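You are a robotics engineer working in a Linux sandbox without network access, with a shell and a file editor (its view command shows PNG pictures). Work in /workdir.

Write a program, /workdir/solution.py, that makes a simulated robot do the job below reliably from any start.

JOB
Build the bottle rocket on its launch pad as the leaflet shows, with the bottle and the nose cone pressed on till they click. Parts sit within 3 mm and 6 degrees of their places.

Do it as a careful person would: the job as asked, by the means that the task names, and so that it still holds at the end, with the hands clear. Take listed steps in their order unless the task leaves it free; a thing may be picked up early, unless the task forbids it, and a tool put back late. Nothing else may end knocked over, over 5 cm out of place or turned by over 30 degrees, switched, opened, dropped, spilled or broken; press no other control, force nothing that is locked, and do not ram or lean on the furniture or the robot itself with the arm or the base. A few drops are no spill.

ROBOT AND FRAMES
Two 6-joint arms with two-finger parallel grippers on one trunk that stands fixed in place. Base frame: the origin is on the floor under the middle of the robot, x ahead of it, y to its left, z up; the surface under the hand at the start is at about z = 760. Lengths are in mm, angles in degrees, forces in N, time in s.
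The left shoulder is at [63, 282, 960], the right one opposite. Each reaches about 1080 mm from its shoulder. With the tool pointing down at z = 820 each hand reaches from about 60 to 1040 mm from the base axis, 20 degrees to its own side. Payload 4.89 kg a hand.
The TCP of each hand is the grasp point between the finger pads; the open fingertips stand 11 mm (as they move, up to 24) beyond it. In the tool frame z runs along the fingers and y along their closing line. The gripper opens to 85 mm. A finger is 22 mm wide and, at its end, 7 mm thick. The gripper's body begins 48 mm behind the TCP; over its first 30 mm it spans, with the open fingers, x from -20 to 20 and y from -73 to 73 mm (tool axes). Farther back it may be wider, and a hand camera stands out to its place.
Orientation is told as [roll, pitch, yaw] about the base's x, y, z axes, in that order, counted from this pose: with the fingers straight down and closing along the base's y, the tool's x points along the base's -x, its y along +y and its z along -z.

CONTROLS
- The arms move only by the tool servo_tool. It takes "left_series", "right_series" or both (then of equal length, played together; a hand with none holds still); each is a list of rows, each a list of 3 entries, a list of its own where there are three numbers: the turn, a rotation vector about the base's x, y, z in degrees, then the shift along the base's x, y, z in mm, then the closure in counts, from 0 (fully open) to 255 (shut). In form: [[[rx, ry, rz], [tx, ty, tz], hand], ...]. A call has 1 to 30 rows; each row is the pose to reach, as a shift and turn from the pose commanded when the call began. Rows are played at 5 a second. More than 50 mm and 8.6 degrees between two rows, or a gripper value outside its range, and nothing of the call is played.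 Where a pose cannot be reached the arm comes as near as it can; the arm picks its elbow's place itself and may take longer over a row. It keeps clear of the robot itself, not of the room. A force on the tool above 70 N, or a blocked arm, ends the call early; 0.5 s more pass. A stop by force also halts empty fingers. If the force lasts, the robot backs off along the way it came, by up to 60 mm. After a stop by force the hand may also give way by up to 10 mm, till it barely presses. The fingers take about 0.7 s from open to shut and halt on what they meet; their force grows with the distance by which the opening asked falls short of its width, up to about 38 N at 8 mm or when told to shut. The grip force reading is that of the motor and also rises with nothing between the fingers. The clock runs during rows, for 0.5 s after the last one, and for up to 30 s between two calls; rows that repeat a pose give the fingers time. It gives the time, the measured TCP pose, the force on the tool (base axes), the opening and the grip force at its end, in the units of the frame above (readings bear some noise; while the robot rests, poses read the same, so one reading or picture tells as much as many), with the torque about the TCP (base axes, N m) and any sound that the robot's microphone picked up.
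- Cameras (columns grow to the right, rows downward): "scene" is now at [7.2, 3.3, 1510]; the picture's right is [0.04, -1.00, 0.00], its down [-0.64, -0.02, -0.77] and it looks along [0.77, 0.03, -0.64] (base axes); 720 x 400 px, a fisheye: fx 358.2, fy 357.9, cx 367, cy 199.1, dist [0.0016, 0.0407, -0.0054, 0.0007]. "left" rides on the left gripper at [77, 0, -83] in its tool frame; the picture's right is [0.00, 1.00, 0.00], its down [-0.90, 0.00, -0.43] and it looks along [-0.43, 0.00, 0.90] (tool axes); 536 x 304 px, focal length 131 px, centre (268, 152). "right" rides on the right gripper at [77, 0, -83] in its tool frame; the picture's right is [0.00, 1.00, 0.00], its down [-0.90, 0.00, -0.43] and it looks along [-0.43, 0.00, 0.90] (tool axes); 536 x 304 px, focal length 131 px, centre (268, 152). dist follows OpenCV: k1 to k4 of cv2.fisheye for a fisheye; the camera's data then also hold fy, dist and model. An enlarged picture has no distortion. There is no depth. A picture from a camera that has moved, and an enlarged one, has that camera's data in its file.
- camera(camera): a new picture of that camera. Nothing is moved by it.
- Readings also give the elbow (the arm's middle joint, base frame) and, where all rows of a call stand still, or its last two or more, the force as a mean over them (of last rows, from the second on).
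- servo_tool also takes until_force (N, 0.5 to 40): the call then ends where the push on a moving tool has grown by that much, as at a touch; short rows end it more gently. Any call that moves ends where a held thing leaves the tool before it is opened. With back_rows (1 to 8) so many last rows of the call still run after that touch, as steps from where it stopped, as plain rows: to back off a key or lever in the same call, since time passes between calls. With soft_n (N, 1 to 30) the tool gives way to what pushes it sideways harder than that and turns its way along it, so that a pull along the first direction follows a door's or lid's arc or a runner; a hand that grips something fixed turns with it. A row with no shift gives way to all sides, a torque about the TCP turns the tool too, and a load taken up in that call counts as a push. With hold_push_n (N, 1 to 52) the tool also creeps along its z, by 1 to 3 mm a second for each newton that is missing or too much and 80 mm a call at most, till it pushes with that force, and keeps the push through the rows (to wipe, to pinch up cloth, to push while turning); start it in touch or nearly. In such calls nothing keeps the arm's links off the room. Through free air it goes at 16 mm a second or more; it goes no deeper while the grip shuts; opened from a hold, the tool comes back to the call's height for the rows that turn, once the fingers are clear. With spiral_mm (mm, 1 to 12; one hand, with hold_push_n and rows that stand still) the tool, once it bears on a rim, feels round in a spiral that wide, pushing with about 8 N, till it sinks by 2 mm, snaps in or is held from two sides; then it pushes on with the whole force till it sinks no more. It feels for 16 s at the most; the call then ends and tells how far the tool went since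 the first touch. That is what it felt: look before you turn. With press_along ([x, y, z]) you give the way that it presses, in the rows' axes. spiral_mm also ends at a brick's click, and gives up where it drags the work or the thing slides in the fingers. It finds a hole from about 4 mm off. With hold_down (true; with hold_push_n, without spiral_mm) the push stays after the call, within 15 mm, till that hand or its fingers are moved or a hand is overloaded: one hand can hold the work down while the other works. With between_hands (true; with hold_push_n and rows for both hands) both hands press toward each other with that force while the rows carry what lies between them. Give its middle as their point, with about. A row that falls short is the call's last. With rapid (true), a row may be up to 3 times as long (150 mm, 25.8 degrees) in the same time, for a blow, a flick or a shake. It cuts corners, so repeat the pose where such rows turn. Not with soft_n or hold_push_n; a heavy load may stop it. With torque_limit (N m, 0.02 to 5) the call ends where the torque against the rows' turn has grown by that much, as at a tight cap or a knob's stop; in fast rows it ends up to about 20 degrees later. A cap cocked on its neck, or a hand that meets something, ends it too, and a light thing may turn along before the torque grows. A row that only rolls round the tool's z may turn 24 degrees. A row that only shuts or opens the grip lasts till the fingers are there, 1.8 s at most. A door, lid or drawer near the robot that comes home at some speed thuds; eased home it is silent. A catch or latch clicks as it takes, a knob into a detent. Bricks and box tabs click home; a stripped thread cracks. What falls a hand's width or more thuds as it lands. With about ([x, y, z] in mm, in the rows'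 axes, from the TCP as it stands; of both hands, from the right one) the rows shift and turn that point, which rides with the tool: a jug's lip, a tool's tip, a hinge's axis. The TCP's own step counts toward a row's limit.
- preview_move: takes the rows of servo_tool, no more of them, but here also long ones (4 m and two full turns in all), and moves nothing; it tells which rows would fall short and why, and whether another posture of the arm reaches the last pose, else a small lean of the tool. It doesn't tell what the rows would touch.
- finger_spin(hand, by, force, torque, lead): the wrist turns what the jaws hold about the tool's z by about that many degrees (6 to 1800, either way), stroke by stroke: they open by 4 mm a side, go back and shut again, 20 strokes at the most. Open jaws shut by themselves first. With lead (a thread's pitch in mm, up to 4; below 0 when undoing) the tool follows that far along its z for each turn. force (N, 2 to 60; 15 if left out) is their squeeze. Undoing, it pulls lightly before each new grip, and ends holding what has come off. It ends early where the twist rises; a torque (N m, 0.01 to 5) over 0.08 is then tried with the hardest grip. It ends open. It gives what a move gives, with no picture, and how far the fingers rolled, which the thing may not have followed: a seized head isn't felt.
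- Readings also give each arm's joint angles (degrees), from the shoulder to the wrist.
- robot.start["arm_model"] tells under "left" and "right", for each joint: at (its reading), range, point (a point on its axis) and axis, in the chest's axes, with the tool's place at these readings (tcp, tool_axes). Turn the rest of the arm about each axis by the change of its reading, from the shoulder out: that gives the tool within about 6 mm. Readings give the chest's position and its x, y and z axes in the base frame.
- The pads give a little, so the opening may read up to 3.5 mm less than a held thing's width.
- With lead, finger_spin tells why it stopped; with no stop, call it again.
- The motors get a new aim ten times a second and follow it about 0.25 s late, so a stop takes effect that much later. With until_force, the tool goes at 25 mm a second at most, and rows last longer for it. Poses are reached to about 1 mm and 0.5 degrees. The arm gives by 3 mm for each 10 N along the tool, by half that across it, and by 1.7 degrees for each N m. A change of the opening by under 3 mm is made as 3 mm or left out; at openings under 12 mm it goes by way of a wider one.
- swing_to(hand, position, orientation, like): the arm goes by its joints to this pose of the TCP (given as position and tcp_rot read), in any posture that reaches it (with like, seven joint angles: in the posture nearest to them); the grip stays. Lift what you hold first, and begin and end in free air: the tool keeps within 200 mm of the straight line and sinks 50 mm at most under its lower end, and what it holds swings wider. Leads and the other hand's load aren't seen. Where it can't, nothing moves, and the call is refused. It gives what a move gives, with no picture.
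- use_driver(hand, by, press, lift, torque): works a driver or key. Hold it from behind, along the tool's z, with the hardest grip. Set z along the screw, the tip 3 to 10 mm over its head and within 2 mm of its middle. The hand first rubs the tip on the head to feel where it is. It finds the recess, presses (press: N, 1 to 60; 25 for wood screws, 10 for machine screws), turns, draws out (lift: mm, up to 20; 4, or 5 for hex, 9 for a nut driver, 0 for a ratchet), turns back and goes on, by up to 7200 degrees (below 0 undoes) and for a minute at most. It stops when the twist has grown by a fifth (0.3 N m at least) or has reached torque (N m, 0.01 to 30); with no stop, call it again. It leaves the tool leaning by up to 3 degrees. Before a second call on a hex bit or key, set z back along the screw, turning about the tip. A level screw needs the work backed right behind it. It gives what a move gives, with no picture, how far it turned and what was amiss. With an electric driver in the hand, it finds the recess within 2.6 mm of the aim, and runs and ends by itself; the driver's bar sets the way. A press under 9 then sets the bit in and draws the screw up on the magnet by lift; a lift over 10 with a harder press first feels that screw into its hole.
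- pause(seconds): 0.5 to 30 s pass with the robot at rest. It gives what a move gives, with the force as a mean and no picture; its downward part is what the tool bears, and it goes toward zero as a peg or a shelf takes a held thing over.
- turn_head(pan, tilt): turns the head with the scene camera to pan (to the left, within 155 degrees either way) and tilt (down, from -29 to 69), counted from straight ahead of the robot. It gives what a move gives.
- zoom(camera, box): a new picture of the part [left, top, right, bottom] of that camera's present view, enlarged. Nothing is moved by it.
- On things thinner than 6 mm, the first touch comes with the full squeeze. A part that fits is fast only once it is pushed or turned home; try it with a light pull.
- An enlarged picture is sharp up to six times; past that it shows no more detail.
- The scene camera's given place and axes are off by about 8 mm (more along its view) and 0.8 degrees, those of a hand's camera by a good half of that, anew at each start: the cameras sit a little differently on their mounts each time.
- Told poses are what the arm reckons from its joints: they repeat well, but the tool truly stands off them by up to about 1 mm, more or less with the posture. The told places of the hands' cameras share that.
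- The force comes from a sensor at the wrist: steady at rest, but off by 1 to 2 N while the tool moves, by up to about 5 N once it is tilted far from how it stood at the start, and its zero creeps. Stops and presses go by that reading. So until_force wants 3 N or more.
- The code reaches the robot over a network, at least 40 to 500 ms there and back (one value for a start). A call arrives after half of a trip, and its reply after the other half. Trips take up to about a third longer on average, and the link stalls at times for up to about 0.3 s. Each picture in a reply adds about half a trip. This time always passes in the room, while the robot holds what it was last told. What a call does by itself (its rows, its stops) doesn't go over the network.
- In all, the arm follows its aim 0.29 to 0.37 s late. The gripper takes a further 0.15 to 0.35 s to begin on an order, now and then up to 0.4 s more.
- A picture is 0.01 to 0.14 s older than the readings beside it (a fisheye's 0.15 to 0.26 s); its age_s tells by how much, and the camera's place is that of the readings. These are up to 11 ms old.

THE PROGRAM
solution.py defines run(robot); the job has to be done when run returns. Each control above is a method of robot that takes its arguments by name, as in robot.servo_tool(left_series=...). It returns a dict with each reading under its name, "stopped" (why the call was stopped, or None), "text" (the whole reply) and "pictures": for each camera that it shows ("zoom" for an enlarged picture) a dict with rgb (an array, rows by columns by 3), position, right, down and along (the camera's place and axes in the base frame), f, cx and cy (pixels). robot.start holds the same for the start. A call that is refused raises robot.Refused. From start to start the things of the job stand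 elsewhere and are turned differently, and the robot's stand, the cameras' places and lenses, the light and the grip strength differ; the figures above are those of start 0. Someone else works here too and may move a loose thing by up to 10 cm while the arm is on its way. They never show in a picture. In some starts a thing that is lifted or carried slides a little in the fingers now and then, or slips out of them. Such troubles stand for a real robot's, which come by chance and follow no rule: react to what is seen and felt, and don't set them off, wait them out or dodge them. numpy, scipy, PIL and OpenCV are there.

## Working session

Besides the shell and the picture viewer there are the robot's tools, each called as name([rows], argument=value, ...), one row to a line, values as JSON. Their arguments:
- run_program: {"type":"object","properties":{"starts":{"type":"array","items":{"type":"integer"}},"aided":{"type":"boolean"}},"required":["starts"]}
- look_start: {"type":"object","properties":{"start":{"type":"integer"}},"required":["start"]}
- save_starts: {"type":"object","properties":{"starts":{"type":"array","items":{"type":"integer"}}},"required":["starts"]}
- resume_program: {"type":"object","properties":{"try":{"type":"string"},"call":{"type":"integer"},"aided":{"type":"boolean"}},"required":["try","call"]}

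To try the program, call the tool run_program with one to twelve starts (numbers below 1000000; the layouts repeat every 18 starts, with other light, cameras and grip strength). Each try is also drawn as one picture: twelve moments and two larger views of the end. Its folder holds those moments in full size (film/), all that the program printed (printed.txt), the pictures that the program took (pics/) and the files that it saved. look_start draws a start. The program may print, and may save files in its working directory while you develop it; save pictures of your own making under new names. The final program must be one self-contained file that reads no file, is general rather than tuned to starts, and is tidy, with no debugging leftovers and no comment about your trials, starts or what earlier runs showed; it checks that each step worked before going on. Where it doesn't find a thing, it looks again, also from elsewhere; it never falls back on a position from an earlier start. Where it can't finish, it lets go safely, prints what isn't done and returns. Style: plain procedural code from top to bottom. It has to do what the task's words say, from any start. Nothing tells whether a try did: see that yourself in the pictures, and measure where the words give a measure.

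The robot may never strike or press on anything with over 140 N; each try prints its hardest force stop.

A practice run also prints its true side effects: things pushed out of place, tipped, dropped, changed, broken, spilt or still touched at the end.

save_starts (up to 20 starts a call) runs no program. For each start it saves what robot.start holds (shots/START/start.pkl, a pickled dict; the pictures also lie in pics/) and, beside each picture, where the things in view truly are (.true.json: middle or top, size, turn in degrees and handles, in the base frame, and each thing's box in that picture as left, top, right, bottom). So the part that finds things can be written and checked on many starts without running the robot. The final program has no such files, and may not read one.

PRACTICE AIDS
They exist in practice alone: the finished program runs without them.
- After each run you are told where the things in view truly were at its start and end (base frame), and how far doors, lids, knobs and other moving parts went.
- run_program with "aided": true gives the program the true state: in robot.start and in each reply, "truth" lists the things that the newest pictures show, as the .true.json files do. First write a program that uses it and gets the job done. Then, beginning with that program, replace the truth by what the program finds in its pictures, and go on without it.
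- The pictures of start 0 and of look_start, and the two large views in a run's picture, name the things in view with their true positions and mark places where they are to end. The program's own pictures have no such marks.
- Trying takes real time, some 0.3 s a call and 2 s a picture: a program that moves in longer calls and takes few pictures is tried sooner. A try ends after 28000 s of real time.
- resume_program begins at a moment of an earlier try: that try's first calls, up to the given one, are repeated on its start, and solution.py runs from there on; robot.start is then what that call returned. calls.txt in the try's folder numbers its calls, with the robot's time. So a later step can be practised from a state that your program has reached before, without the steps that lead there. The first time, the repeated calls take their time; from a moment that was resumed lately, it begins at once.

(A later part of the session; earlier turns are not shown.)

```bash
cd /workdir; cat src/a_head* src/b_models* src/c_vision*
```

```text
"""Build the bottle rocket: collar, two red fins, two yellow fins, bottle, nose cone.

Lengths are in mm, angles in degrees. A pose is a 4 x 4 matrix. Parts are found by
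fitting the outlines of their models to the pictures of the hand cameras.
"""
import itertools

import cv2
import numpy as np
from scipy.spatial.distance import cdist
from scipy.spatial.transform import Rotation

X, Y, Z = np.eye(3)


# ---------------------------------------------------------------- poses

def shift(x, y=0.0, z=0.0):
    pose = np.eye(4)
    pose[:3, 3] = x if np.ndim(x) else (x, y, z)
    return pose


def turn(axis, angle=1.0):
    pose = np.eye(4)
    pose[:3, :3] = Rotation.from_rotvec(np.asarray(axis, float) * angle, degrees=True).as_matrix()
    return pose


def inv(pose):
    return np.linalg.inv(pose)


def apply(pose, points):
    return np.asarray(points, float) @ pose[:3, :3].T + pose[:3, 3]


def rotvec(pose):
    return Rotation.from_matrix(pose[:3, :3]).as_rotvec(degrees=True)


def norm(v):
    return np.linalg.norm(v, axis=-1)


def heading(v):
    return np.degrees(np.arctan2(v[1], v[0]))


def angle_between(a, b):
    return np.degrees(np.arctan2(norm(np.cross(a, b)), np.dot(a, b)))


def swing(a, b):
    """The least turn that takes the direction a to b."""
    axis = np.cross(a, b)
    return turn(axis / max(norm(axis), 1e-9), angle_between(a, b))


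def raised(pose, height):
    return shift(0, 0, height) @ pose


def best_of(options):
    """The option with the highest merit, which is its first entry; None if none is possible."""
    return max((option for option in options if option[0] > -np.inf), key=lambda option: option[0], default=None)


def pointing(yaw=0.0, lean=0.0):
    """Tool turned by yaw, its fingers leaning from straight down toward that heading."""
    return turn(Z, yaw) @ turn(Y, 180.0 - lean)


# ---------------------------------------------------------------- the parts and the gripper

def box(xs, ys, zs):
    return np.array(list(itertools.product(xs, ys, zs)), float)


def lathe(*profile):
    """A round convex body from pairs of radius and height."""
    a = np.linspace(0, 2 * np.pi, 48, endpoint=False)
    return np.vstack([np.c_[r * np.cos(a), r * np.sin(a), np.full(len(a), z)] for r, z in profile])


def four_times(pieces):
    return [apply(turn(Z, a), piece) for a in (0, 90, 180, 270) for piece in pieces]


def fingertip(opening):
    """How far the finger pads reach beyond the TCP."""
    return 24.6 - 13.5 * (opening / 85.0) ** 2.5


def finger_pieces(opening):
    half, tip, pieces = opening / 2 + 0.1, fingertip(opening), []
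    corner = [(6.2 + 4.75 * np.cos(a), 4.75 - 4.75 * np.sin(a)) for a in np.linspace(0, np.pi / 2, 5)]
    back = ((3, 6.4), (12, 6.4), (13.55, 11.7), (13.55, 36), (3, 36))
    for side in (1, -1):
        pieces.append(np.array([(e * x, side * (half + y), tip - z) for x, z in corner + [(10.95, 36)]
                                for y in (0, 6.6) for e in (1, -1)]))
        pieces.append(np.array([(x, side * (half + y), tip - z) for y, z in back for x in (6.9, -6.9)]))
    return pieces


TABLE, BOARD = 760.0, 769.0
MOUNT = shift(77, 0, -83) @ turn(Y, -25.5) @ turn(Z, 90)

# Each part's frame has its origin at the foot of the part as it stands in the rocket, z up.
DECK = 28.9
PAD = [lathe((62, 0), (62, DECK - 2.7), (59.3, DECK)), lathe((10, DECK), (10, 83), (8, 85))]
PEG_TOP = [lathe((8.1, 85))]
SLOT = [box((19, 29.33), (s * 5.43, s * 7.88), (43.45,)) for s in (1, -1)] \
    + [box((26.95, 29.33), (s * 3.06, s * 7.88), (43.45,)) for s in (1, -1)] \
    + [box((19, 21), (-7.88, 7.88), (43.45,))]
COLLAR_TOP = [lathe((20.6, 45))] + four_times(SLOT)
BORE = [lathe((13.9, 42.6))]
COLLAR_FOOT = [lathe((20.6, 0))] + four_times([box((19, 29.33), (-7.88, 7.88), (0,))])
PEG_HOLE = [lathe((10.7, 0))]
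END_FOR_END = shift(0, 0, 45) @ turn(X, 180)
COLLAR = [lathe((20.6, 0), (20.6, 45))] + four_times([box((19, 29.33), (-7.88, 7.88), (0, 43.45))])
# A fin's origin is under the middle of its spine; x points to its tip.
FIN = [box((-2.4, 2.4), (-4.8, 4.8), (0, 40.4)),
       np.array([(x, y, z) for x, z in ((1.4, 3), (1.9, 40.4), (16, 62), (49.9, 20.1), (49.9, 0))
                 for y in (-2.4, 2.4)])]
CONE = [lathe((28.55, 0), (28.55, 20), (28.1, 30), (26.3, 40), (23.3, 50), (19.5, 58), (15.3, 64),
              (11.1, 68), (7.3, 70.5), (0, 72))]
LABEL_RADIUS, LABEL_ENDS = 26.4, (60.0, 125.0)
LABEL = [lathe(*[(LABEL_RADIUS, z) for z in LABEL_ENDS])]
BOTTLE = [lathe((14, 0), (14, 25)), lathe((14, 25), (LABEL_RADIUS, 52), (LABEL_RADIUS, 147))]
SHAPES = {"pad": PAD, "collar": COLLAR, "fin": FIN, "bottle": BOTTLE, "cone": CONE}
# The ways, in a part's frame, that point down when it rests on a level surface.
FOOTINGS = {"collar": [-Z, Z, *lathe((1, 0))[::6]], "fin": [-Z, (0.05, 1, 0), (0.05, -1, 0)],
            "bottle": [], "cone": [-Z]}

# For keeping clear, everything is a set of balls: rows of x, y, z and radius.
BALLS = {
    "pad": np.array([(0, 0, z, 11) for z in (45, 60, 75)] + [(0, 0, 0, 40)]
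                    + [(*p, 17) for p in lathe((47, 14))[::3]] + [(*p, 7) for p in lathe((56, 23))]),
    "collar": np.array([(0, 0, 22, 27)] + [(*p, 10) for p in lathe((21, 9), (21, 22), (21, 36))[::12]]),
    "fin": np.array([(x, 0, z, 6) for x, z in ((1, 5), (1, 20), (1, 36), (9, 46), (16, 56), (26, 43),
                                               (36, 30), (45, 18), (45, 5), (23, 5), (18, 28))]),
    "holder": np.array([(x, y, 8, 5) for x in (13, 19, 25, 31, 37) for y in (-3, 3)]),
    "bottle": np.array([(0, 0, 10, 14), (0, 0, 25, 16), (0, 0, 42, 21)]
                       + [(0, 0, z, 27) for z in (62, 77, 92, 107, 122)] + [(*p, 10) for p in lathe((16, 138))[::6]]),
    "cone": np.array([(0, 0, 10, 30), (0, 0, 26, 29), (0, 0, 40, 26), (0, 0, 54, 18)]),
}


def gripper_balls(opening):
    half, tip = opening / 2, fingertip(opening)
    side = [(x, half + 3, tip - z, 5) for x in (-6.5, 6.5) for z in (5, 14, 24, 34)]
    side += [(0, half + 8, tip - z, 7.5) for z in (13, 23, 33)]
    side += [(0, half + 13, tip - 44, 13), (0, half + 17, tip - 58, 16), (0, half / 2 + 33, -70, 20),
             (0, 20, -70, 21)]
    body = [(0, 0, -105, 42), (0, 0, -150, 45), (0, 0, -195, 48), (79, 0, -92, 27), (55, 0, -115, 18)]
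    return np.array(side + [(x, -y, z, r) for x, y, z, r in side] + body)


def balls_at(pose, balls):
    return np.c_[apply(pose, balls[:, :3]), balls[:, 3]]


# ---------------------------------------------------------------- pictures

def project(view, points):
    q = apply(inv(view["camera"]), points)
    return q[..., :2] / np.maximum(q[..., 2:], 1.0) * view["f"] + view["centre"]


def on_level(view, pixels, height):
    """Where the rays through these pixels reach that height."""
    q = (np.asarray(pixels, float) - view["centre"]) / view["f"]
    rays = np.concatenate([q, np.ones_like(q[..., :1])], -1) @ view["camera"][:3, :3].T
    eye = view["camera"][:3, 3]
    return eye + rays * (height - eye[2]) / np.minimum(rays[..., 2:], -0.05)


def sample(image, pixels):
    pixels = pixels.astype(np.float32)
    return cv2.remap(image, pixels[..., 0], pixels[..., 1], cv2.INTER_LINEAR,
                     borderMode=cv2.BORDER_REPLICATE)


def tone(view, name):
    """A picture that is high where the named colour is, scaled to the exposure."""
    if name.startswith("not "):
        return -tone(view, name[4:])
    if name not in view:
        rgb = cv2.GaussianBlur(view["rgb"].astype(np.float32), (0, 0), 0.7)
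        if name in ("pale", "colourless"):
            rgb *= 255 / rgb[rgb.min(2) >= np.percentile(rgb.min(2), 97)].mean(0)
        r, g, b = cv2.split(rgb)
        high, low = np.maximum(np.maximum(r, g), b), np.minimum(np.minimum(r, g), b)
        level = float(np.percentile(low, 99.5) if name in ("white", "pale", "colourless") else np.percentile(high, 90))
        view[name] = {
            "red": r - g - 1.5 * np.maximum(b - g, 0),
            "yellow": np.minimum(r, 1.6 * g) - b,
            "blue": 2 * (b - np.maximum(r, g)),
            "pink": np.minimum(r, b) - g,
            "grey": low - high,
            "white": low,
            "pale": 2 * low - high,
            "colourless": 6 * low - 5 * high,
            "bright": high,
        }[name] / max(level, 1.0)
    return view[name]


def hue(view, name):
    """Like tone, but the same in light and shade."""
    return tone(view, name) / (tone(view, "bright") + 0.09)


def hidden_by_fingers(view, points):
    """Which points lie behind the fingers of the camera's own hand."""
    to_tool = inv(view["tool"])
    eye = apply(to_tool, view["camera"][:3, 3])
    rays = apply(to_tool, points) - eye + 1e-9
    hidden = np.zeros(len(rays), bool)
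    half, tip = view["opening"] / 2, fingertip(view["opening"])
    for low, high in (((-12, half + 0.5, -90), (12, half + 7, tip + 1)),
                      ((-12, half + 5, -90), (12, half + 14, tip - 7)),
                      ((-20, half + 1, -90), (20, half + 32, tip - 35)),
                      ((-21, 0, -150), (21, 75, -50))):
        for side in (1, -1):
            a, b = ((np.multiply(c, (1, side, 1)) - eye) / rays for c in (low, high))
            enter, leave = np.minimum(a, b).max(1), np.maximum(a, b).min(1)
            hidden |= (enter < leave) & (enter < 1) & (leave > 0)
    return hidden


def silhouette(view, pieces, pose):
    mask = np.zeros(view["rgb"].shape[:2], np.uint8)
    for piece in pieces:
        hull = cv2.convexHull((project(view, apply(pose, piece)) * 16).astype(np.int32))
        cv2.fillConvexPoly(mask, hull, 1, shift=4)
    return mask


def area_of(view, pieces, pose, margin):
    """The silhouette, grown by that many mm."""
    depth = max(apply(inv(view["camera"]) @ pose, np.vstack(pieces).mean(0))[2], 60)
    size = 2 * int(np.ceil(margin * view["f"] / depth)) + 1
    return cv2.dilate(silhouette(view, pieces, pose), np.ones((size, size)))


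def outline(view, pieces, pose):
    """Points of the model on its outline in this view, with the outward normals in the picture."""
    points, normals = [], []
    for piece in pieces:
        pixels = project(view, apply(pose, piece))
        a = cv2.convexHull(pixels.astype(np.float32), returnPoints=False).ravel()
        b = np.roll(a, -1)
        sides = pixels[b] - pixels[a]
        lengths = norm(sides) + 1e-9
        ends = np.cumsum(lengths)
        marks = np.arange(1.0, ends[-1], max(3.0, ends[-1] / 500))
        k = np.searchsorted(ends, marks)
        part = (1 - (ends[k] - marks) / lengths[k])[:, None]
        points.append(piece[a[k]] * (1 - part) + piece[b[k]] * part)
        normals.append(sides[k, ::-1] * (1, -1) / lengths[k, None])
    points, normals = np.vstack(points), np.vstack(normals)
    pixels = project(view, apply(pose, points))
    size = np.array(view["rgb"].shape[1::-1])
    keep = ((pixels > 3) & (pixels < size - 4)).all(1)
    if keep.any():
        keep &= sample(silhouette(view, pieces, pose), (pixels + 2.5 * normals)[None])[0] == 0
    return points[keep], normals[keep]


def find_edges(image, pixels, normals, reach):
    """For each pixel: how far along its normal the picture falls most steeply, and by how much."""
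    steps = np.arange(-reach - 3, reach + 3.01, 0.5)
    profile = sample(image, pixels[:, None] + normals[:, None] * steps[:, None])
    fall = profile[:, :-4] - profile[:, 4:]
    steps = steps[2:-2]
    k = (fall * np.exp(-0.5 * (steps / (reach + 1)) ** 2))[:, 4:-4].argmax(1) + 4
    rows, near = np.arange(len(k))[:, None], k[:, None] + np.arange(-4, 5)
    peak = np.maximum(fall[rows, near] - 0.5 * fall[rows, k[:, None]], 0) + 1e-9
    drop = profile[rows, k[:, None] - 3] - profile[rows, k[:, None] + 7]
    return (peak * steps[near]).sum(1) / peak.sum(1), drop[:, 0]


def fit(layers, pose, spread, reach=4.0, above=-np.inf, fingers_hide=True):
    """Move a model till its outlines lie on the edges in the views.

    Each layer is a view, convex pieces and their colour. spread tells how far the pose may be
    off along and about its own axes; reach is how far edges are sought at first; only the
    outlines above that height count. Returns the pose and the share of them that found an edge.
    """
    start, spread = pose, np.asarray(spread, float)
    for reach in np.maximum(reach * np.array([1, 1, 0.6, 0.35, 0.2, 0.1, 0.1]), 0.5):
        rows, gaps, scales, strong = [], [], [], []
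        for view, pieces, colour in layers:
            points, normals = outline(view, pieces, pose)
            seen = apply(pose, points)[:, 2] > above
            if fingers_hide:
                seen &= ~hidden_by_fingers(view, apply(pose, points))
            if "covered" in view and len(points):
                seen &= sample(view["covered"], project(view, apply(pose, points))[None])[0] == 0
            points, normals = points[seen], normals[seen]
            if len(points) < 5:
                continue
            pixels = project(view, apply(pose, points))
            per_mm = view["f"] / max(np.median(apply(inv(view["camera"]) @ pose, points)[:, 2]), 30)
            width = max(2.0, np.round(reach * per_mm))
            gap, drop = find_edges(tone(view, colour), pixels, normals, width)
            nudges = [shift(a * 0.01) for a in (X, Y, Z)] + [turn(a, 0.01) for a in (X, Y, Z)]
            rows.append(np.stack([((project(view, apply(pose @ n, points)) - pixels) * normals).sum(1)
                                  for n in nudges], 1) / 0.01)
            gaps.append(gap)
            scales.append(np.full(len(gap), max(0.7, width / 3)))
            strong.append(drop > 0.07)
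        if not rows:
            return start, 0.0
        rows, gaps, scales, strong = map(np.concatenate, (rows, gaps, scales, strong))
        moved = inv(start) @ pose
        moved, step = np.r_[moved[:3, 3], rotvec(moved)], np.zeros(6)
        for _ in range(6):
            weight = strong / (1 + ((gaps - rows @ step) / scales) ** 2) / (2 * scales) ** 2 * min(1, 60 / len(gaps))
            step = np.linalg.solve((rows.T * weight) @ rows + np.diag(spread ** -2),
                                   (rows.T * weight) @ gaps - moved / spread ** 2)
        pose = pose @ shift(step[:3]) @ turn(step[3:])
    return pose, float(np.mean(strong & (abs(gaps - rows @ step) < 1.5)))
```

```bash
cd /workdir; cat src/d_find* src/e_arms* src/f_look*
```

```text
# ---------------------------------------------------------------- finding things in a picture

SCENE = {}      # "mat": front x, right y, left y; "leaflet": foot x, right y, left y
LOOSE = {}      # name: poses of the parts that are still to be taken
BUILT = {}      # step: pose of the pad and of each part on it
LAST_SEEN = {}  # name: where such a part was last seen or felt
FIXTURES = {}   # balls over the fins' holders and over the boards near a fallen part
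STANDING = (5, 5, 0.3, 0.05, 0.05, 8)


def kind_of(name):
    return "fin" if "fin" in name else name


def colour_of(name):
    return {"cone": "red", "bottle": "blue", "collar": "pale", "pad": "grey"}.get(name, name.split()[0])


def middle_of(name, pose):
    return apply(pose, {"pad": (0, 0, 35), "collar": (0, 0, 28), "fin": (18, 0, 28), "bottle": (0, 0, 92),
                        "cone": (0, 0, 34)}[kind_of(name)])


def is_upright(pose):
    return angle_between(pose[:3, 2], Z) < 6


def known_parts():
    return [(name, pose) for name in LOOSE for pose in LOOSE[name]] + list(BUILT.items())


def layers_of(name, view, pose):
    """The outlines that the part shows in that view: convex pieces and their colour."""
    kind, eye = kind_of(name), apply(inv(pose), view["camera"][:3, 3])
    if kind == "bottle":
        rims = [z for z, way in zip(LABEL_ENDS, (-1, 1)) if (eye[2] - z) * way > 8]
        return [(LABEL, "blue")] + [([lathe((LABEL_RADIUS, z))], "not blue") for z in rims]
    if kind == "pad":
        return [(PAD, "grey"), (PEG_TOP, "white")]
    if kind == "collar" and eye[2] > 45 + 0.4 * norm(eye[:2]):
        return [(COLLAR_TOP, "white"), (COLLAR, "white"), (BORE, "not white")]
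    if kind == "collar" and eye[2] < -0.8 * norm(eye[:2]):
        return [(COLLAR_FOOT, "white"), (COLLAR, "white"), (PEG_HOLE, "not white")]
    return [(SHAPES[kind], colour_of(name))]


def measure(views, name, pose, spread, reach=4.0, about=np.eye(4), above=-np.inf, narrowed=1.0):
    """Fit the part from a pose near the true one. Returns its pose and the share of its edges seen.

    The spread counts in the part's frame moved by about; along that frame's y it may be narrowed.
    """
    layers = [(view, [apply(inv(about), piece) * (1, narrowed, 1) for piece in pieces], colour)
              for view in views for pieces, colour in layers_of(name, view, pose)]
    fitted, share = fit(layers, pose @ about, spread, reach, above)
    fitted = fitted @ inv(about)
    if name in ("pad", "bottle", "cone"):
        fitted = fitted @ turn(Z, -heading((inv(pose) @ fitted)[:3, 0]))
    return fitted, share


def measure_resting(view, name, pose, reach=4.0):
    """Fit a part that stands or lies loose. A holder may hide a fin's foot."""
    if is_upright(pose):
        return measure([view], name, pose, STANDING, reach, above=pose[2, 3] + 13 if "fin" in name else -np.inf)
    spread = (4, 4, 4, 6, 6, 6) if name == "bottle" else (4, 4, 0.7, 1, 1, 6)
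    return measure([view], name, pose, spread, reach, inv(pose) @ shift(middle_of(name, pose)))


def behind_leaflet(points):
    """How far the points lie behind the plane of the leaflet, which leans back by 30 degrees."""
    return (np.asarray(points) - (SCENE["leaflet"][0], 0, TABLE)) @ (0.866, 0, -0.5)


def in_work_area(view, points):
    """Whether a part seen at these points could be a real one and not a drawing on the leaflet."""
    x, y = points[..., 0], points[..., 1]
    front, right, left = SCENE["mat"]
    eye, depth = view["camera"][:3, 3], behind_leaflet(points)
    crossing = y + (eye[1] - y) * depth / np.maximum(depth - behind_leaflet(eye), 1)
    drawn = (depth > 0) & (crossing > SCENE["leaflet"][1] - 10) & (crossing < SCENE["leaflet"][2] + 10)
    bare = 350 * (x < front - 15)
    return (x > front - 350) & (x < front + 330) & (y > right - 60 - bare) & (y < left + 20 + bare) & ~drawn


def plan_view(view, height):
    """A 1 mm grid over the work area at that height, its pixels, and where the view covers it."""
    front, right, left = SCENE["mat"]
    xs, ys = np.arange(front - 300, front + 400), np.arange(right - 150, left + 150)
    grid = np.stack(np.broadcast_arrays(xs[:, None], ys, height), -1)
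    pixels = project(view, grid)
    return grid, pixels, ((pixels > 0) & (pixels < np.array(view["rgb"].shape[1::-1]) - 1)).all(-1)


def ring_mean(image, inner, outer):
    r = np.hypot(*np.mgrid[-outer:outer + 1, -outer:outer + 1])
    kernel = ((r >= inner) & (r <= outer)).astype(np.float32)
    return cv2.filter2D(image, -1, kernel / kernel.sum())


def peaks(score, grid, least, count=3):
    score, found = score.copy(), []
    while len(found) < count and score.max() > least:
        i, j = np.unravel_index(score.argmax(), score.shape)
        found.append((float(score[i, j]), grid[i, j]))
        score[max(i - 40, 0):i + 40, max(j - 40, 0):j + 40] = 0
    return found


def find_mat(views):
    points = []
    for view in views:
        pink = cv2.erode((hue(view, "pink") > 0.15).astype(np.uint8), np.ones((3, 3)))
        points.append(on_level(view, np.argwhere(pink)[:, ::-1], TABLE))
    points = np.vstack(points)
    points = points[norm(points[:, :2]) < 1400]
    if len(points) < 300:
        return None
    front = np.percentile(points[:, 0], 1)
    return (front, *np.percentile(points[points[:, 0] < front + 200, 1], (0.5, 99.5)))


def find_leaflet(views):
    """The foot of the leaflet: the longest straight edge of paper on the mat."""
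    paper = mat = False
    front, right, left = SCENE["mat"]
    for view in views:
        grid, pixels, covered = plan_view(view, TABLE)
        covered &= (grid[..., 0] > front + 100) & (grid[..., 1] > right) & (grid[..., 1] < left)
        paper |= covered & (sample(hue(view, "grey"), pixels) > -0.26) & (sample(tone(view, "white"), pixels) > 0.45)
        mat |= covered & (sample(hue(view, "pink"), pixels) > 0.15)
    edge = paper[6:] & ~paper[:-6]
    length = np.convolve(edge.sum(1), np.ones(5) / 5, "same")
    if length.max() < 120:
        return None
    row = length.argmax() + 3
    ys, middle = grid[0, mat[row + 8], 1], np.median(grid[0, edge[row - 3], 1])
    return grid[row, 0, 0], max(ys[ys < middle], default=right), min(ys[ys > middle], default=left)


def spot_pad(view):
    grid, pixels, covered = plan_view(view, TABLE + DECK - 2)
    white = sample(tone(view, "white"), pixels)
    grey = ((sample(hue(view, "grey"), pixels) > -0.22) & (white > 0.25) & (white < 0.82) & covered).astype(np.float32)
    score = (ring_mean(grey, 0, 58) - ring_mean(grey, 66, 78)) * in_work_area(view, grid)
    return [(s, shift(p[0], p[1], TABLE)) for s, p in peaks(score, grid, 0.35)]


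def spot_collar(view):
    found = []
    for level in (BOARD, TABLE):
        grid, pixels, covered = plan_view(view, level + 45)
        white = sample(tone(view, "white"), pixels) * covered
        around = np.maximum(ring_mean(white, 0, 11), ring_mean(white, 23, 34))
        score = (ring_mean(white, 16, 19) - around) * in_work_area(view, grid)
        score *= ring_mean(covered.astype(np.float32), 0, 30) > 0.98
        for s, p in peaks(score, grid, 0.12):
            poses = [shift(p[0], p[1], level) @ turn(Z, a) for a in range(-45, 45, 5)]
            lit = [tone(view, "white")[silhouette(view, COLLAR_TOP, q) > 0].mean() for q in poses]
            found.append((s, poses[np.argmax(lit)]))
    return found


def resting_poses(kind):
    """How a part may stand or lie, with its middle over the origin."""
    if kind == "cone":
        return [shift(0, 0, BOARD), shift(0, 0, TABLE)]
    if kind == "fin":
        return [turn(Z, a) @ shift(-20, 0, BOARD) for a in range(0, 360, 10)]
    lying = shift(0, 0, BOARD + 24) @ turn(Y, 92) @ shift(0, 0, -np.mean(LABEL_ENDS))
    return [shift(0, 0, BOARD)] + [turn(Z, a) @ lying for a in range(0, 180, 10)]


def coloured_area(view, name, pose):
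    """The pixels that show the part's colour if it is at that pose."""
    masks = [silhouette(view, pieces, pose) for pieces, _ in layers_of(name, view, pose)]
    return masks[0] & (sum(masks[1:]) == 0)


def colour_mask(view, name):
    colour = colour_of(name)
    if colour == "pale":
        mask = (tone(view, "colourless") > 0.18) & (tone(view, "white") > 0.4)
    else:
        mask = hue(view, colour) > {"red": 0.42, "yellow": 0.55, "blue": 0.4}[colour]
    return (mask & (hue(view, "red") < 0.42) if colour == "yellow" else mask).astype(np.uint8)


def patches_in(view, name, mask):
    """The outlines of those patches of the mask whose size suits the part."""
    least, most = {"collar": (1200, 7000), "fin": (120, 6000), "cone": (1500, 15000), "bottle": (500, 15000)}[kind_of(name)]
    found = []
    for contour in cv2.findContours(mask, cv2.RETR_EXTERNAL, cv2.CHAIN_APPROX_NONE)[0]:
        area = cv2.contourArea(contour)
        depth = apply(inv(view["camera"]), on_level(view, contour[:, 0].mean(0), TABLE + 30))[2]
        if area > 15 and least < area * (depth / view["f"]) ** 2 < most:
            found.append(contour[:, 0])
    return found


def centroid(mask):
    moments = cv2.moments(mask, True)
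    return np.array([moments["m10"], moments["m01"]]) / max(moments["m00"], 1)


def spot_coloured(view, name):
    """Match each patch of the part's colour with the part's silhouettes."""
    kind, mask, found = kind_of(name), colour_mask(view, name), []
    for contour in patches_in(view, name, mask):
        patch = cv2.drawContours(np.zeros_like(mask), [contour], 0, 1, -1)
        middle = centroid(patch)
        matches = []
        for rest in resting_poses(kind):
            centre = middle_of(name, rest)
            seen_at = on_level(view, middle, centre[2])
            if in_work_area(view, seen_at):
                pose = shift(seen_at - centre) @ rest
                pose = shift(seen_at - on_level(view, centroid(coloured_area(view, name, pose)), centre[2])) @ pose
                model = coloured_area(view, name, pose)
                matches.append((np.count_nonzero(model & patch) / np.count_nonzero(model | patch), pose))
        found += [m for m in sorted(matches, key=lambda m: -m[0])[:3] if m[0] > 0.45]
    return found


def spot(view, name):
    """Rough poses at which the part may be, the likeliest first."""
    found = spot_pad(view) if name == "pad" else spot_collar(view) if name == "collar" else spot_coloured(view, name)
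    return [pose for _, pose in sorted(found, key=lambda f: -f[0])]


def stars_point_up(view, pose):
    """From -1 to 1: whether the stars on the label point along z, as they do toward the bottle's base."""
    eye = apply(inv(pose), view["camera"][:3, 3])
    arcs, zs = np.meshgrid(np.arange(-30, 30, 0.4), np.arange(LABEL_ENDS[0] + 1, LABEL_ENDS[1] - 1, 0.4))
    a = np.arctan2(eye[1], eye[0]) + arcs / LABEL_RADIUS
    skin = np.stack([LABEL_RADIUS * np.cos(a), LABEL_RADIUS * np.sin(a), zs], -1)
    blue = sample(hue(view, "blue"), project(view, apply(pose, skin)))
    count, labels, stats, _ = cv2.connectedComponentsWithStats((blue < 0.5 * np.median(blue)).astype(np.uint8))
    rim = set(np.r_[labels[0], labels[-1], labels[:, 0], labels[:, -1]])
    votes = []
    for k in set(range(1, count)) - rim:
        if 150 < stats[k, cv2.CC_STAT_AREA] < 900:
            star = (zs + 1j * arcs)[labels == k]
            star -= star.mean()
            votes.append((star ** 5).sum().real / (abs(star) ** 5).sum())
    return float(np.mean(votes)) if len(votes) >= 2 else 0.0


def recognise(view, name):
    """Exact poses of the parts of that name in a close view, the best fitting first."""
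    found = []
    for pose in spot(view, name)[:9]:
        pose, share = measure_resting(view, name, pose, 6)
        pose, share = measure_resting(view, name, pose, 2)
        if name == "bottle" and not is_upright(pose):
            up = stars_point_up(view, pose)
            pose = pose if up > 0 else pose @ shift(0, 0, sum(LABEL_ENDS)) @ turn(X, 180)
            share *= abs(up) > 0.15
        found.append((share, pose))
    best = []
    for share, pose in sorted(found, key=lambda f: -f[0]):
        if share > 0.5 and all(norm(middle_of(name, pose) - middle_of(name, q)) > 25 for q in best):
            best.append(pose)
    return best


def stray_patches(view, name):
    """Patches of the part's colour that neither a known part nor the leaflet accounts for."""
    mask = colour_mask(view, name)
    for other, pose in known_parts():
        if colour_of(other) == colour_of(name):
            mask &= 1 - area_of(view, SHAPES[kind_of(other)], pose, 2.5)
        elif (other, name) == ("pad", "collar"):
            deck, peg = (area_of(view, [piece], pose, 2.5) for piece in PAD)
            mask &= 1 - (peg | deck & (tone(view, "white") < 0.75))
    return [patch for patch in patches_in(view, name, mask)
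            if in_work_area(view, on_level(view, patch.mean(0), TABLE + 10))]


def match_hulls(views, patches, name):
    """Rough poses, turned any way, at which the part's hull is most like its patch in each view."""
    sights = [(view["camera"][:3, 3], on_level(view, patch.mean(0), TABLE)) for view, patch in zip(views, patches)]
    across = [np.eye(3) - np.outer(b - a, b - a) / norm(b - a) ** 2 for a, b in sights]
    centre = np.linalg.solve(sum(across), sum(m @ a for m, (a, _) in zip(across, sights)))
    middle = middle_of(name, np.eye(4))
    corners = np.vstack(SHAPES[kind_of(name)])[::5 if name == "cone" else 1] - middle
    turns = Rotation.random(5000, 0).as_matrix()
    points = centre + corners @ turns.transpose(0, 2, 1)
    ways = lathe((1, 0))[::2, :2]
    gaps = np.hstack([(patch @ ways.T).max(0) - (project(view, points) @ ways.T).max(1)
                      for view, patch in zip(views, patches)])
    rows = np.vstack([ways @ (project(view, centre + np.eye(3)) - project(view, centre)).T for view in views])
    offsets = gaps @ np.linalg.pinv(rows).T
    poses = []
    for k in np.argsort(abs(gaps - offsets @ rows.T).mean(1))[:24]:
        poses.append(shift(centre + offsets[k] - turns[k] @ middle))
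        poses[-1][:3, :3] = turns[k]
    return poses


def lowest_point(name, pose):
    return apply(pose, np.vstack(SHAPES[kind_of(name)]))[:, 2].min()


def resting_near(name, pose):
    """Poses near this one at which the part rests on the table, a board or the pad's deck."""
    about = shift(middle_of(name, pose))
    for face in FOOTINGS[kind_of(name)]:
        normal = pose[:3, :3] @ face
        if angle_between(normal, -Z) < 12:
            pose = about @ swing(normal, -Z) @ inv(about) @ pose
    lowest = lowest_point(name, pose)
    return [raised(pose, level - lowest) for level in (TABLE, BOARD, TABLE + DECK) if abs(level - lowest) < 10]


def measure_freely(views, name, pose):
    """Fit a part that may lie any way. Returns the fit's merit, in which upright counts as likelier, and the pose."""
    for reach in (6, 2):
        pose, share = measure(views, name, pose, (5, 5, 5, 15, 15, 15), reach, shift(middle_of(name, np.eye(4))))
    if share < 0.5 or lowest_point(name, pose) < TABLE - 10:
< truncated lines 320-417 >
...and the least gap between the arm and the room.

    The table beside the mat is taken up by other things, some of them clear. It is kept off,
    but for a little way in need.
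    """
    spare, _, wrist = arm_at(hand, pose)
    balls = np.vstack([balls_at(pose, balls), wrist])
    x, y, z, radii = balls.T
    gaps = [z - np.where(radii > 15, BOARD, TABLE), (cdist(balls[:, :3], others[:, :3]) - others[:, 3]).min(1)]
    if SCENE.get("mat"):
        front, right, left = SCENE["mat"]
        beside = distance_to(front - 15 - x, np.minimum(y - right, left - y) + 22, z - TABLE - 110)
        gaps.append(np.maximum(beside, radii + (beside - radii) / 6))
    if SCENE.get("leaflet"):
        _, right, left = SCENE["leaflet"]
        gaps.append(distance_to(-behind_leaflet(balls[:, :3]), right - y, y - left, z - TABLE - 270))
    return spare, (np.min(gaps, 0) - radii).min()


def between(hand, a, b, step=30.0):
    """Poses along the straight way from a to b, turning so that the last joint stays in its range."""
    tilt = rotvec(swing(a[:3, 2], b[:3, 2]))
    shortest = heading((inv(turn(tilt) @ a) @ b)[:3, 0])
    for twist in (shortest, shortest - np.copysign(360, shortest)):
        count = int(np.ceil(max(norm(b[:3, 3] - a[:3, 3]) / step, np.hypot(norm(tilt), twist) / 7, 1)))
        poses = []
        for part in np.arange(1, count + 1) / count:
            poses.append(turn(tilt, part) @ a @ turn(Z, twist * part))
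            poses[-1][:3, 3] = a[:3, 3] + (b[:3, 3] - a[:3, 3]) * part
        if abs(np.diff([arm_at(hand, pose)[1] for pose in [a] + poses])).max() < 180:
            break
    return poses


def play(robot, hand, poses, **options):
    """Take the tool through the poses and let it settle. Returns why it stopped early, or None."""
    poses, stopped = list(poses) + poses[-1:], None
    while poses and not stopped:
        here = AIM.pop(hand, tool_pose(hand))
        count = next((k for k, pose in enumerate(poses[:30]) if k and norm(rotvec(pose @ inv(here))) > 165), 30)
        rows = [[rotvec(pose @ inv(here)).tolist(), (pose[:3, 3] - here[:3, 3]).tolist(), CLOSURE[hand]]
                for pose in poses[:count]]
        stopped = call(robot, "servo_tool", **{hand + "_series": rows}, **options)["stopped"]
        if not stopped and "until_force" in options and norm((poses[:count][-1] - tool_pose(hand))[:3, 3]) > 2:
            AIM[hand] = poses[:count][-1]
        poses = poses[count:]
    if stopped and "left the tool" in stopped:
        call(robot, "pause", seconds=1.5)
    return stopped


def move(robot, hand, goal, step=30.0, **options):
    return play(robot, hand, between(hand, tool_pose(hand), goal, step), **options)


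def closure_for(opening):
    return int(np.clip((85.3 - opening) / 0.3345, 0, 255))


def set_opening(robot, hand, opening):
    closure = closure_for(opening)
    if closure != CLOSURE[hand]:
        CLOSURE[hand] = closure
        play(robot, hand, [tool_pose(hand)] * 4)


def within_reach(hand, pose):
    """The pose, drawn in toward the shoulder till the arm reaches it."""
    inward = np.array([60 - pose[0, 3], 420 * SIDE[hand] - pose[1, 3], 0])
    poses = [shift(inward / norm(inward) * distance) @ pose for distance in range(0, 200, 5)]
    return next((p for p in poses if arm_at(hand, p)[0] > 4), pose)


def travel(robot, hand, goal):
    """Go to the goal by the lowest way that keeps clear. Returns why it stopped early, or None."""
    start, balls, others = tool_pose(hand), hand_balls(hand), obstacles(hand)
    ends = [room(hand, pose, balls, others)[1] for pose in (start, goal)]
    routes = [[]]
    for height, back in itertools.product((0, 30, 70, 120, 180), (0, 70, 160)):
        top = max(start[2, 3], goal[2, 3]) + height
        over_start, first, last, over_goal = (
            within_reach(hand, shift(-distance, 0, top - pose[2, 3]) @ pose)
            for pose, distance in ((start, 0), (start, back), (goal, back), (goal, 0)))
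        routes += [[first], [last], [first, last]]
        if back:
            routes.append([over_start, first, last, over_goal])
    routes.sort(key=lambda route: norm(np.diff([p[:3, 3] for p in [start, *route, goal]], axis=0)).sum())
    best, best_slack = None, -np.inf
    for route in routes:
        legs = list(zip([start] + route, route + [goal]))
        slack = 0.0
        for pose in (pose for a, b in legs for pose in between(hand, a, b, 12)):
            spare, gap = room(hand, pose, balls, others)
            wanted = min(20, *(end - 2 + 0.2 * norm(pose[:3, 3] - p[:3, 3]) for end, p in zip(ends, (start, goal))))
            slack = min(slack, spare, gap - wanted)
            if slack <= best_slack:
                break
        if slack > best_slack:
            best, best_slack = legs, slack
        if slack == 0:
            break
    if best_slack < -18:
        return "no clear way"
    return play(robot, hand, [pose for a, b in best for pose in between(hand, a, b)])


def park(robot, hand, lean=0.0):
    home = shift(520, 330 * SIDE[hand], 1000 + 2 * lean) @ pointing(0, lean)
    if norm(home[:3, 3] - tool_pose(hand)[:3, 3]) > 5:
        travel(robot, hand, home)


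# ---------------------------------------------------------------- looking

MOUNTS = {"left": MOUNT, "right": MOUNT}


def view_of(hand, picture):
    tool = shift(READINGS[hand + "_position"])
    axes = np.c_[picture["right"], picture["down"], picture["along"]]
    tool[:3, :3] = Rotation.from_matrix(axes).as_matrix() @ MOUNT[:3, :3].T
    return {"rgb": picture["rgb"], "f": picture["f"], "centre": np.array([picture["cx"], picture["cy"]]) - 0.5,
            "tool": tool, "camera": tool @ MOUNTS[hand], "opening": opening_of(hand)}


def look(robot, hand, point, span):
    """An enlarged picture about the point, which shows that many mm of its surroundings."""
    whole = view_of(hand, robot.start["pictures"][hand])
    whole["camera"] = tool_pose(hand) @ MOUNTS[hand]
    size = np.array(whole["rgb"].shape[1::-1], float)
    depth = apply(inv(whole["camera"]), point)[2]
    half = size / 2 / np.clip(size[1] * depth / whole["f"] / span, 1, 6)
    middle = np.clip(project(whole, point), half, size - half)
    box = np.r_[np.maximum(middle - half, 0), np.minimum(middle + half, size)]
    return view_of(hand, call(robot, "zoom", camera=hand, box=box.tolist())["pictures"]["zoom"])


def calibrate(robot, hand):
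    """Find how the camera sits on its mount from a picture of the open fingers."""
    view = look(robot, hand, apply(tool_pose(hand), (5, 0, 0)), 77)
    fingers = [apply(inv(MOUNT), piece) for piece in finger_pieces(view["opening"])]
    fitted, share = fit([(view, fingers, "not bright")], view["camera"], (3, 3, 5, 0.35, 0.35, 0.35), 8,
                        fingers_hide=False)
    if share > 0.6:
        MOUNTS[hand] = MOUNT @ inv(fitted) @ view["camera"]
    return share > 0.6


def go_to_see(robot, hand, point, distance, yaw=0.0, tilt=20.0):
    """Bring the camera that far from the point, looking as nearly as it can along that yaw and tilt."""
    balls, others, options = hand_balls(hand), obstacles(hand), []
    for turned, tilted, off_axis, farther in itertools.product(
            (0, -25, 25, -50, 50), (0, -12, 12, 24, 36), (5, 15, 25), (0, 40, 90)):
        sight = pointing(yaw + turned, tilt + tilted)[:3, 2]
        pose = pointing(yaw + turned, tilt + tilted - off_axis)
        pose[:3, 3] = point - sight * (distance + farther) - apply(pose, MOUNT[:3, 3])
        options.append((abs(turned) / 2 + abs(tilted) + off_axis / 3 + farther / 4, pose))
    for _, pose in sorted(options, key=lambda option: option[0]):
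        spare, gap = room(hand, pose, balls, others)
        if spare > 15 and gap > 25 and not travel(robot, hand, pose):
            return True
    return False


def on_mat(across):
    """The point of the mat at that share of its width from the right."""
    front, right, left = SCENE["mat"]
    return np.array([front + 85, right + across * (left - right), BOARD])


def survey(robot, hand, point, yaw=0.0):
    """A wide view about the point."""
    go_to_see(robot, hand, point, 350, yaw, 20)
    return look(robot, hand, point, 500)


def is_known(name, pose):
    return any(kind_of(name) == kind_of(other) and norm(middle_of(name, pose) - middle_of(name, place)) < 22
               for other, place in known_parts())


def missing(name):
    """How many parts of that name are not accounted for."""
    return (2 if "fin" in name else 1) - sum(other.startswith(name) for other, _ in known_parts())


def forget(name, pose):
    LAST_SEEN[name] = middle_of(name, pose)
    LOOSE[name] = [other for other in LOOSE[name] if other is not pose]


def scan(robot, hand, wide, names):
    """Enlarge what looks like these parts in the wide view, and note where they are."""
    close_views = []
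    for name in names:
        for rough in spot(wide, name):
            if not missing(name) or is_known(name, rough):
                continue
            middle = middle_of(name, rough)
            view = next((v for point, v in close_views if norm(point - middle) < 45), None)
            if view is None:
                view = look(robot, hand, middle, 150 if "fin" in name else 170)
                close_views.append((middle, view))
            for pose in recognise(view, name):
                if missing(name) and not is_known(name, pose):
                    LOOSE.setdefault(name, []).append(pose)


def see_again(robot, hand, name, pose):
    """The part's pose from a close picture, or None if it is no longer there."""
    seen, share = measure_resting(look(robot, hand, middle_of(name, pose), 120), name, pose)
    unmoved = norm(middle_of(name, seen) - middle_of(name, pose)) < 1.5
    return seen if share > (0.35 if unmoved else 0.55) else None


def check_loose_parts(robot, hand, point):
    """What went wrong near the point may have moved other parts too; these then count as missing."""
    for name, pose in known_parts():
        if name in LOOSE and norm(middle_of(name, pose) - point) < 220 and see_again(robot, hand, name, pose) is None:
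            forget(name, pose)


def examine(robot, hand, name, point, yaw, guesses=()):
    """Look from two sides for the part near that point, and note its pose if it is there."""
    views, patches, guesses = [], [], list(guesses)
    for turned in (-45, 45):
        go_to_see(robot, hand, point, 210, yaw + turned, 22)
        view = look(robot, hand, point, 140)
        near = [patch for patch in stray_patches(view, name)
                if norm(on_level(view, patch.mean(0), point[2]) - point) < 45]
        views.append(view)
        patches += sorted(near, key=cv2.contourArea)[-1:]
        if name == "collar":
            guesses += [pose @ flip for pose in spot(view, name) for flip in (np.eye(4), END_FOR_END)]
        if not (patches or guesses):
            return
    if norm(views[0]["camera"][:3, 3] - views[1]["camera"][:3, 3]) < 40:
        return
    if len(patches) == 2 and name != "bottle":
        guesses += match_hulls(views, patches, name)
    pose = recognise_fallen(views, guesses, name)
    if pose is not None and not is_known(name, pose):
        LOOSE.setdefault(name, []).append(pose)
        FIXTURES["boards"] = boards_around(views, name, pose)


def examine_candidates(robot, hand, wide, name, yaw):
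    """Examine what looks like such a part in the wide view, beginning where one was last seen."""
    points = [on_level(wide, patch.mean(0), TABLE + 20) for patch in stray_patches(wide, name)]
    points += [middle_of(name, pose) for pose in spot(wide, name)[:1] if name == "collar"]
    for point in sorted(points, key=lambda p: norm(p - LAST_SEEN.get(name, p))):
        if missing(name):
            examine(robot, hand, name, point, yaw)


def search(robot, hand, wanted):
    """Look from one place after another till all parts of that name are found, and note others on the way."""
    side = SIDE[hand]
    own, far = on_mat(0.5 + 0.2 * side), on_mat(0.5 - 0.2 * side)
    lost_at = np.r_[LAST_SEEN.get(wanted, own)[:2], BOARD]
    places = ((hand, lost_at, 0), (hand, own, 30), (hand, on_mat(0.5) - 220 * X, 0), (OTHER[hand], far, 0),
              ("left", on_mat(1.1) - 220 * X, 0), ("right", on_mat(-0.1) - 220 * X, 0),
              (hand, on_mat(0.5), -30), (OTHER[hand], lost_at, 30))
    for k, (seeker, middle, yaw) in enumerate(places):
        if not missing(wanted):
            break
        park(robot, OTHER[seeker])
        set_opening(robot, seeker, 85)
        wide = survey(robot, seeker, middle, yaw * side)
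        if k == 0:
            check_loose_parts(robot, seeker, middle)
        if missing("bottle"):
            scan(robot, seeker, wide, ["bottle"])
        for name in filter(missing, ("cone", "red fin", "yellow fin", "collar")):
            examine_candidates(robot, seeker, wide, name, yaw * side / 2)


def find_pad(robot, hand):
    """Find the launch pad; what is built on it has gone with it."""
    for across, yaw in ((0.5, 0), (0.5, -30 * SIDE[hand]), (0.5 + 0.2 * SIDE[hand], 20 * SIDE[hand])):
        wide = survey(robot, hand, on_mat(across), yaw)
        for rough in spot(wide, "pad"):
            for pose in recognise(look(robot, hand, middle_of("pad", rough), 170), "pad")[:1]:
                moved = shift(*(pose - BUILT.setdefault("pad", pose))[:2, 3])
                BUILT.update({name: moved @ place for name, place in BUILT.items()})
                return True
    return False


def overview(robot, hand, lean):
    """All that the hand's camera sees from over the table's front."""
    park(robot, hand, lean)
    return look(robot, hand, apply(tool_pose(hand), (0, 0, 100)), 1000)


def get_bearings(robot):
    """Calibrate the hand cameras, then find the mat, the leaflet and the parts."""
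    for hand in SIDE:
        park(robot, hand)
        set_opening(robot, hand, 85)
        if not (calibrate(robot, hand) or calibrate(robot, hand)):
            print(f"The {hand} camera could not be calibrated.")
    for lean in (0, 25):
        SCENE["mat"] = SCENE.get("mat") or find_mat([overview(robot, hand, lean) for hand in SIDE])
    for across, yaw in ((0.24, 0), (0.3, -20)):
        if SCENE["mat"] and not SCENE.get("leaflet"):
            views = {hand: survey(robot, hand, on_mat(0.5 + across * SIDE[hand]), yaw * SIDE[hand])
                     for hand in ("right", "left")}
            SCENE["leaflet"] = find_leaflet(views.values())
    if not SCENE.get("leaflet"):
        return False
    scan(robot, "left", views["left"], ["pad", "collar", "red fin", "yellow fin"])
    scan(robot, "right", views["right"], ["bottle", "cone"])
    for k, pose in enumerate(LOOSE.get("red fin", []) + LOOSE.get("yellow fin", [])):
        FIXTURES[f"holder {k}"] = balls_at(pose, BALLS["holder"])
    park(robot, "right")
    if "pad" in LOOSE:
        BUILT["pad"] = LOOSE.pop("pad")[0]
    return "pad" in BUILT or find_pad(robot, "left")
```

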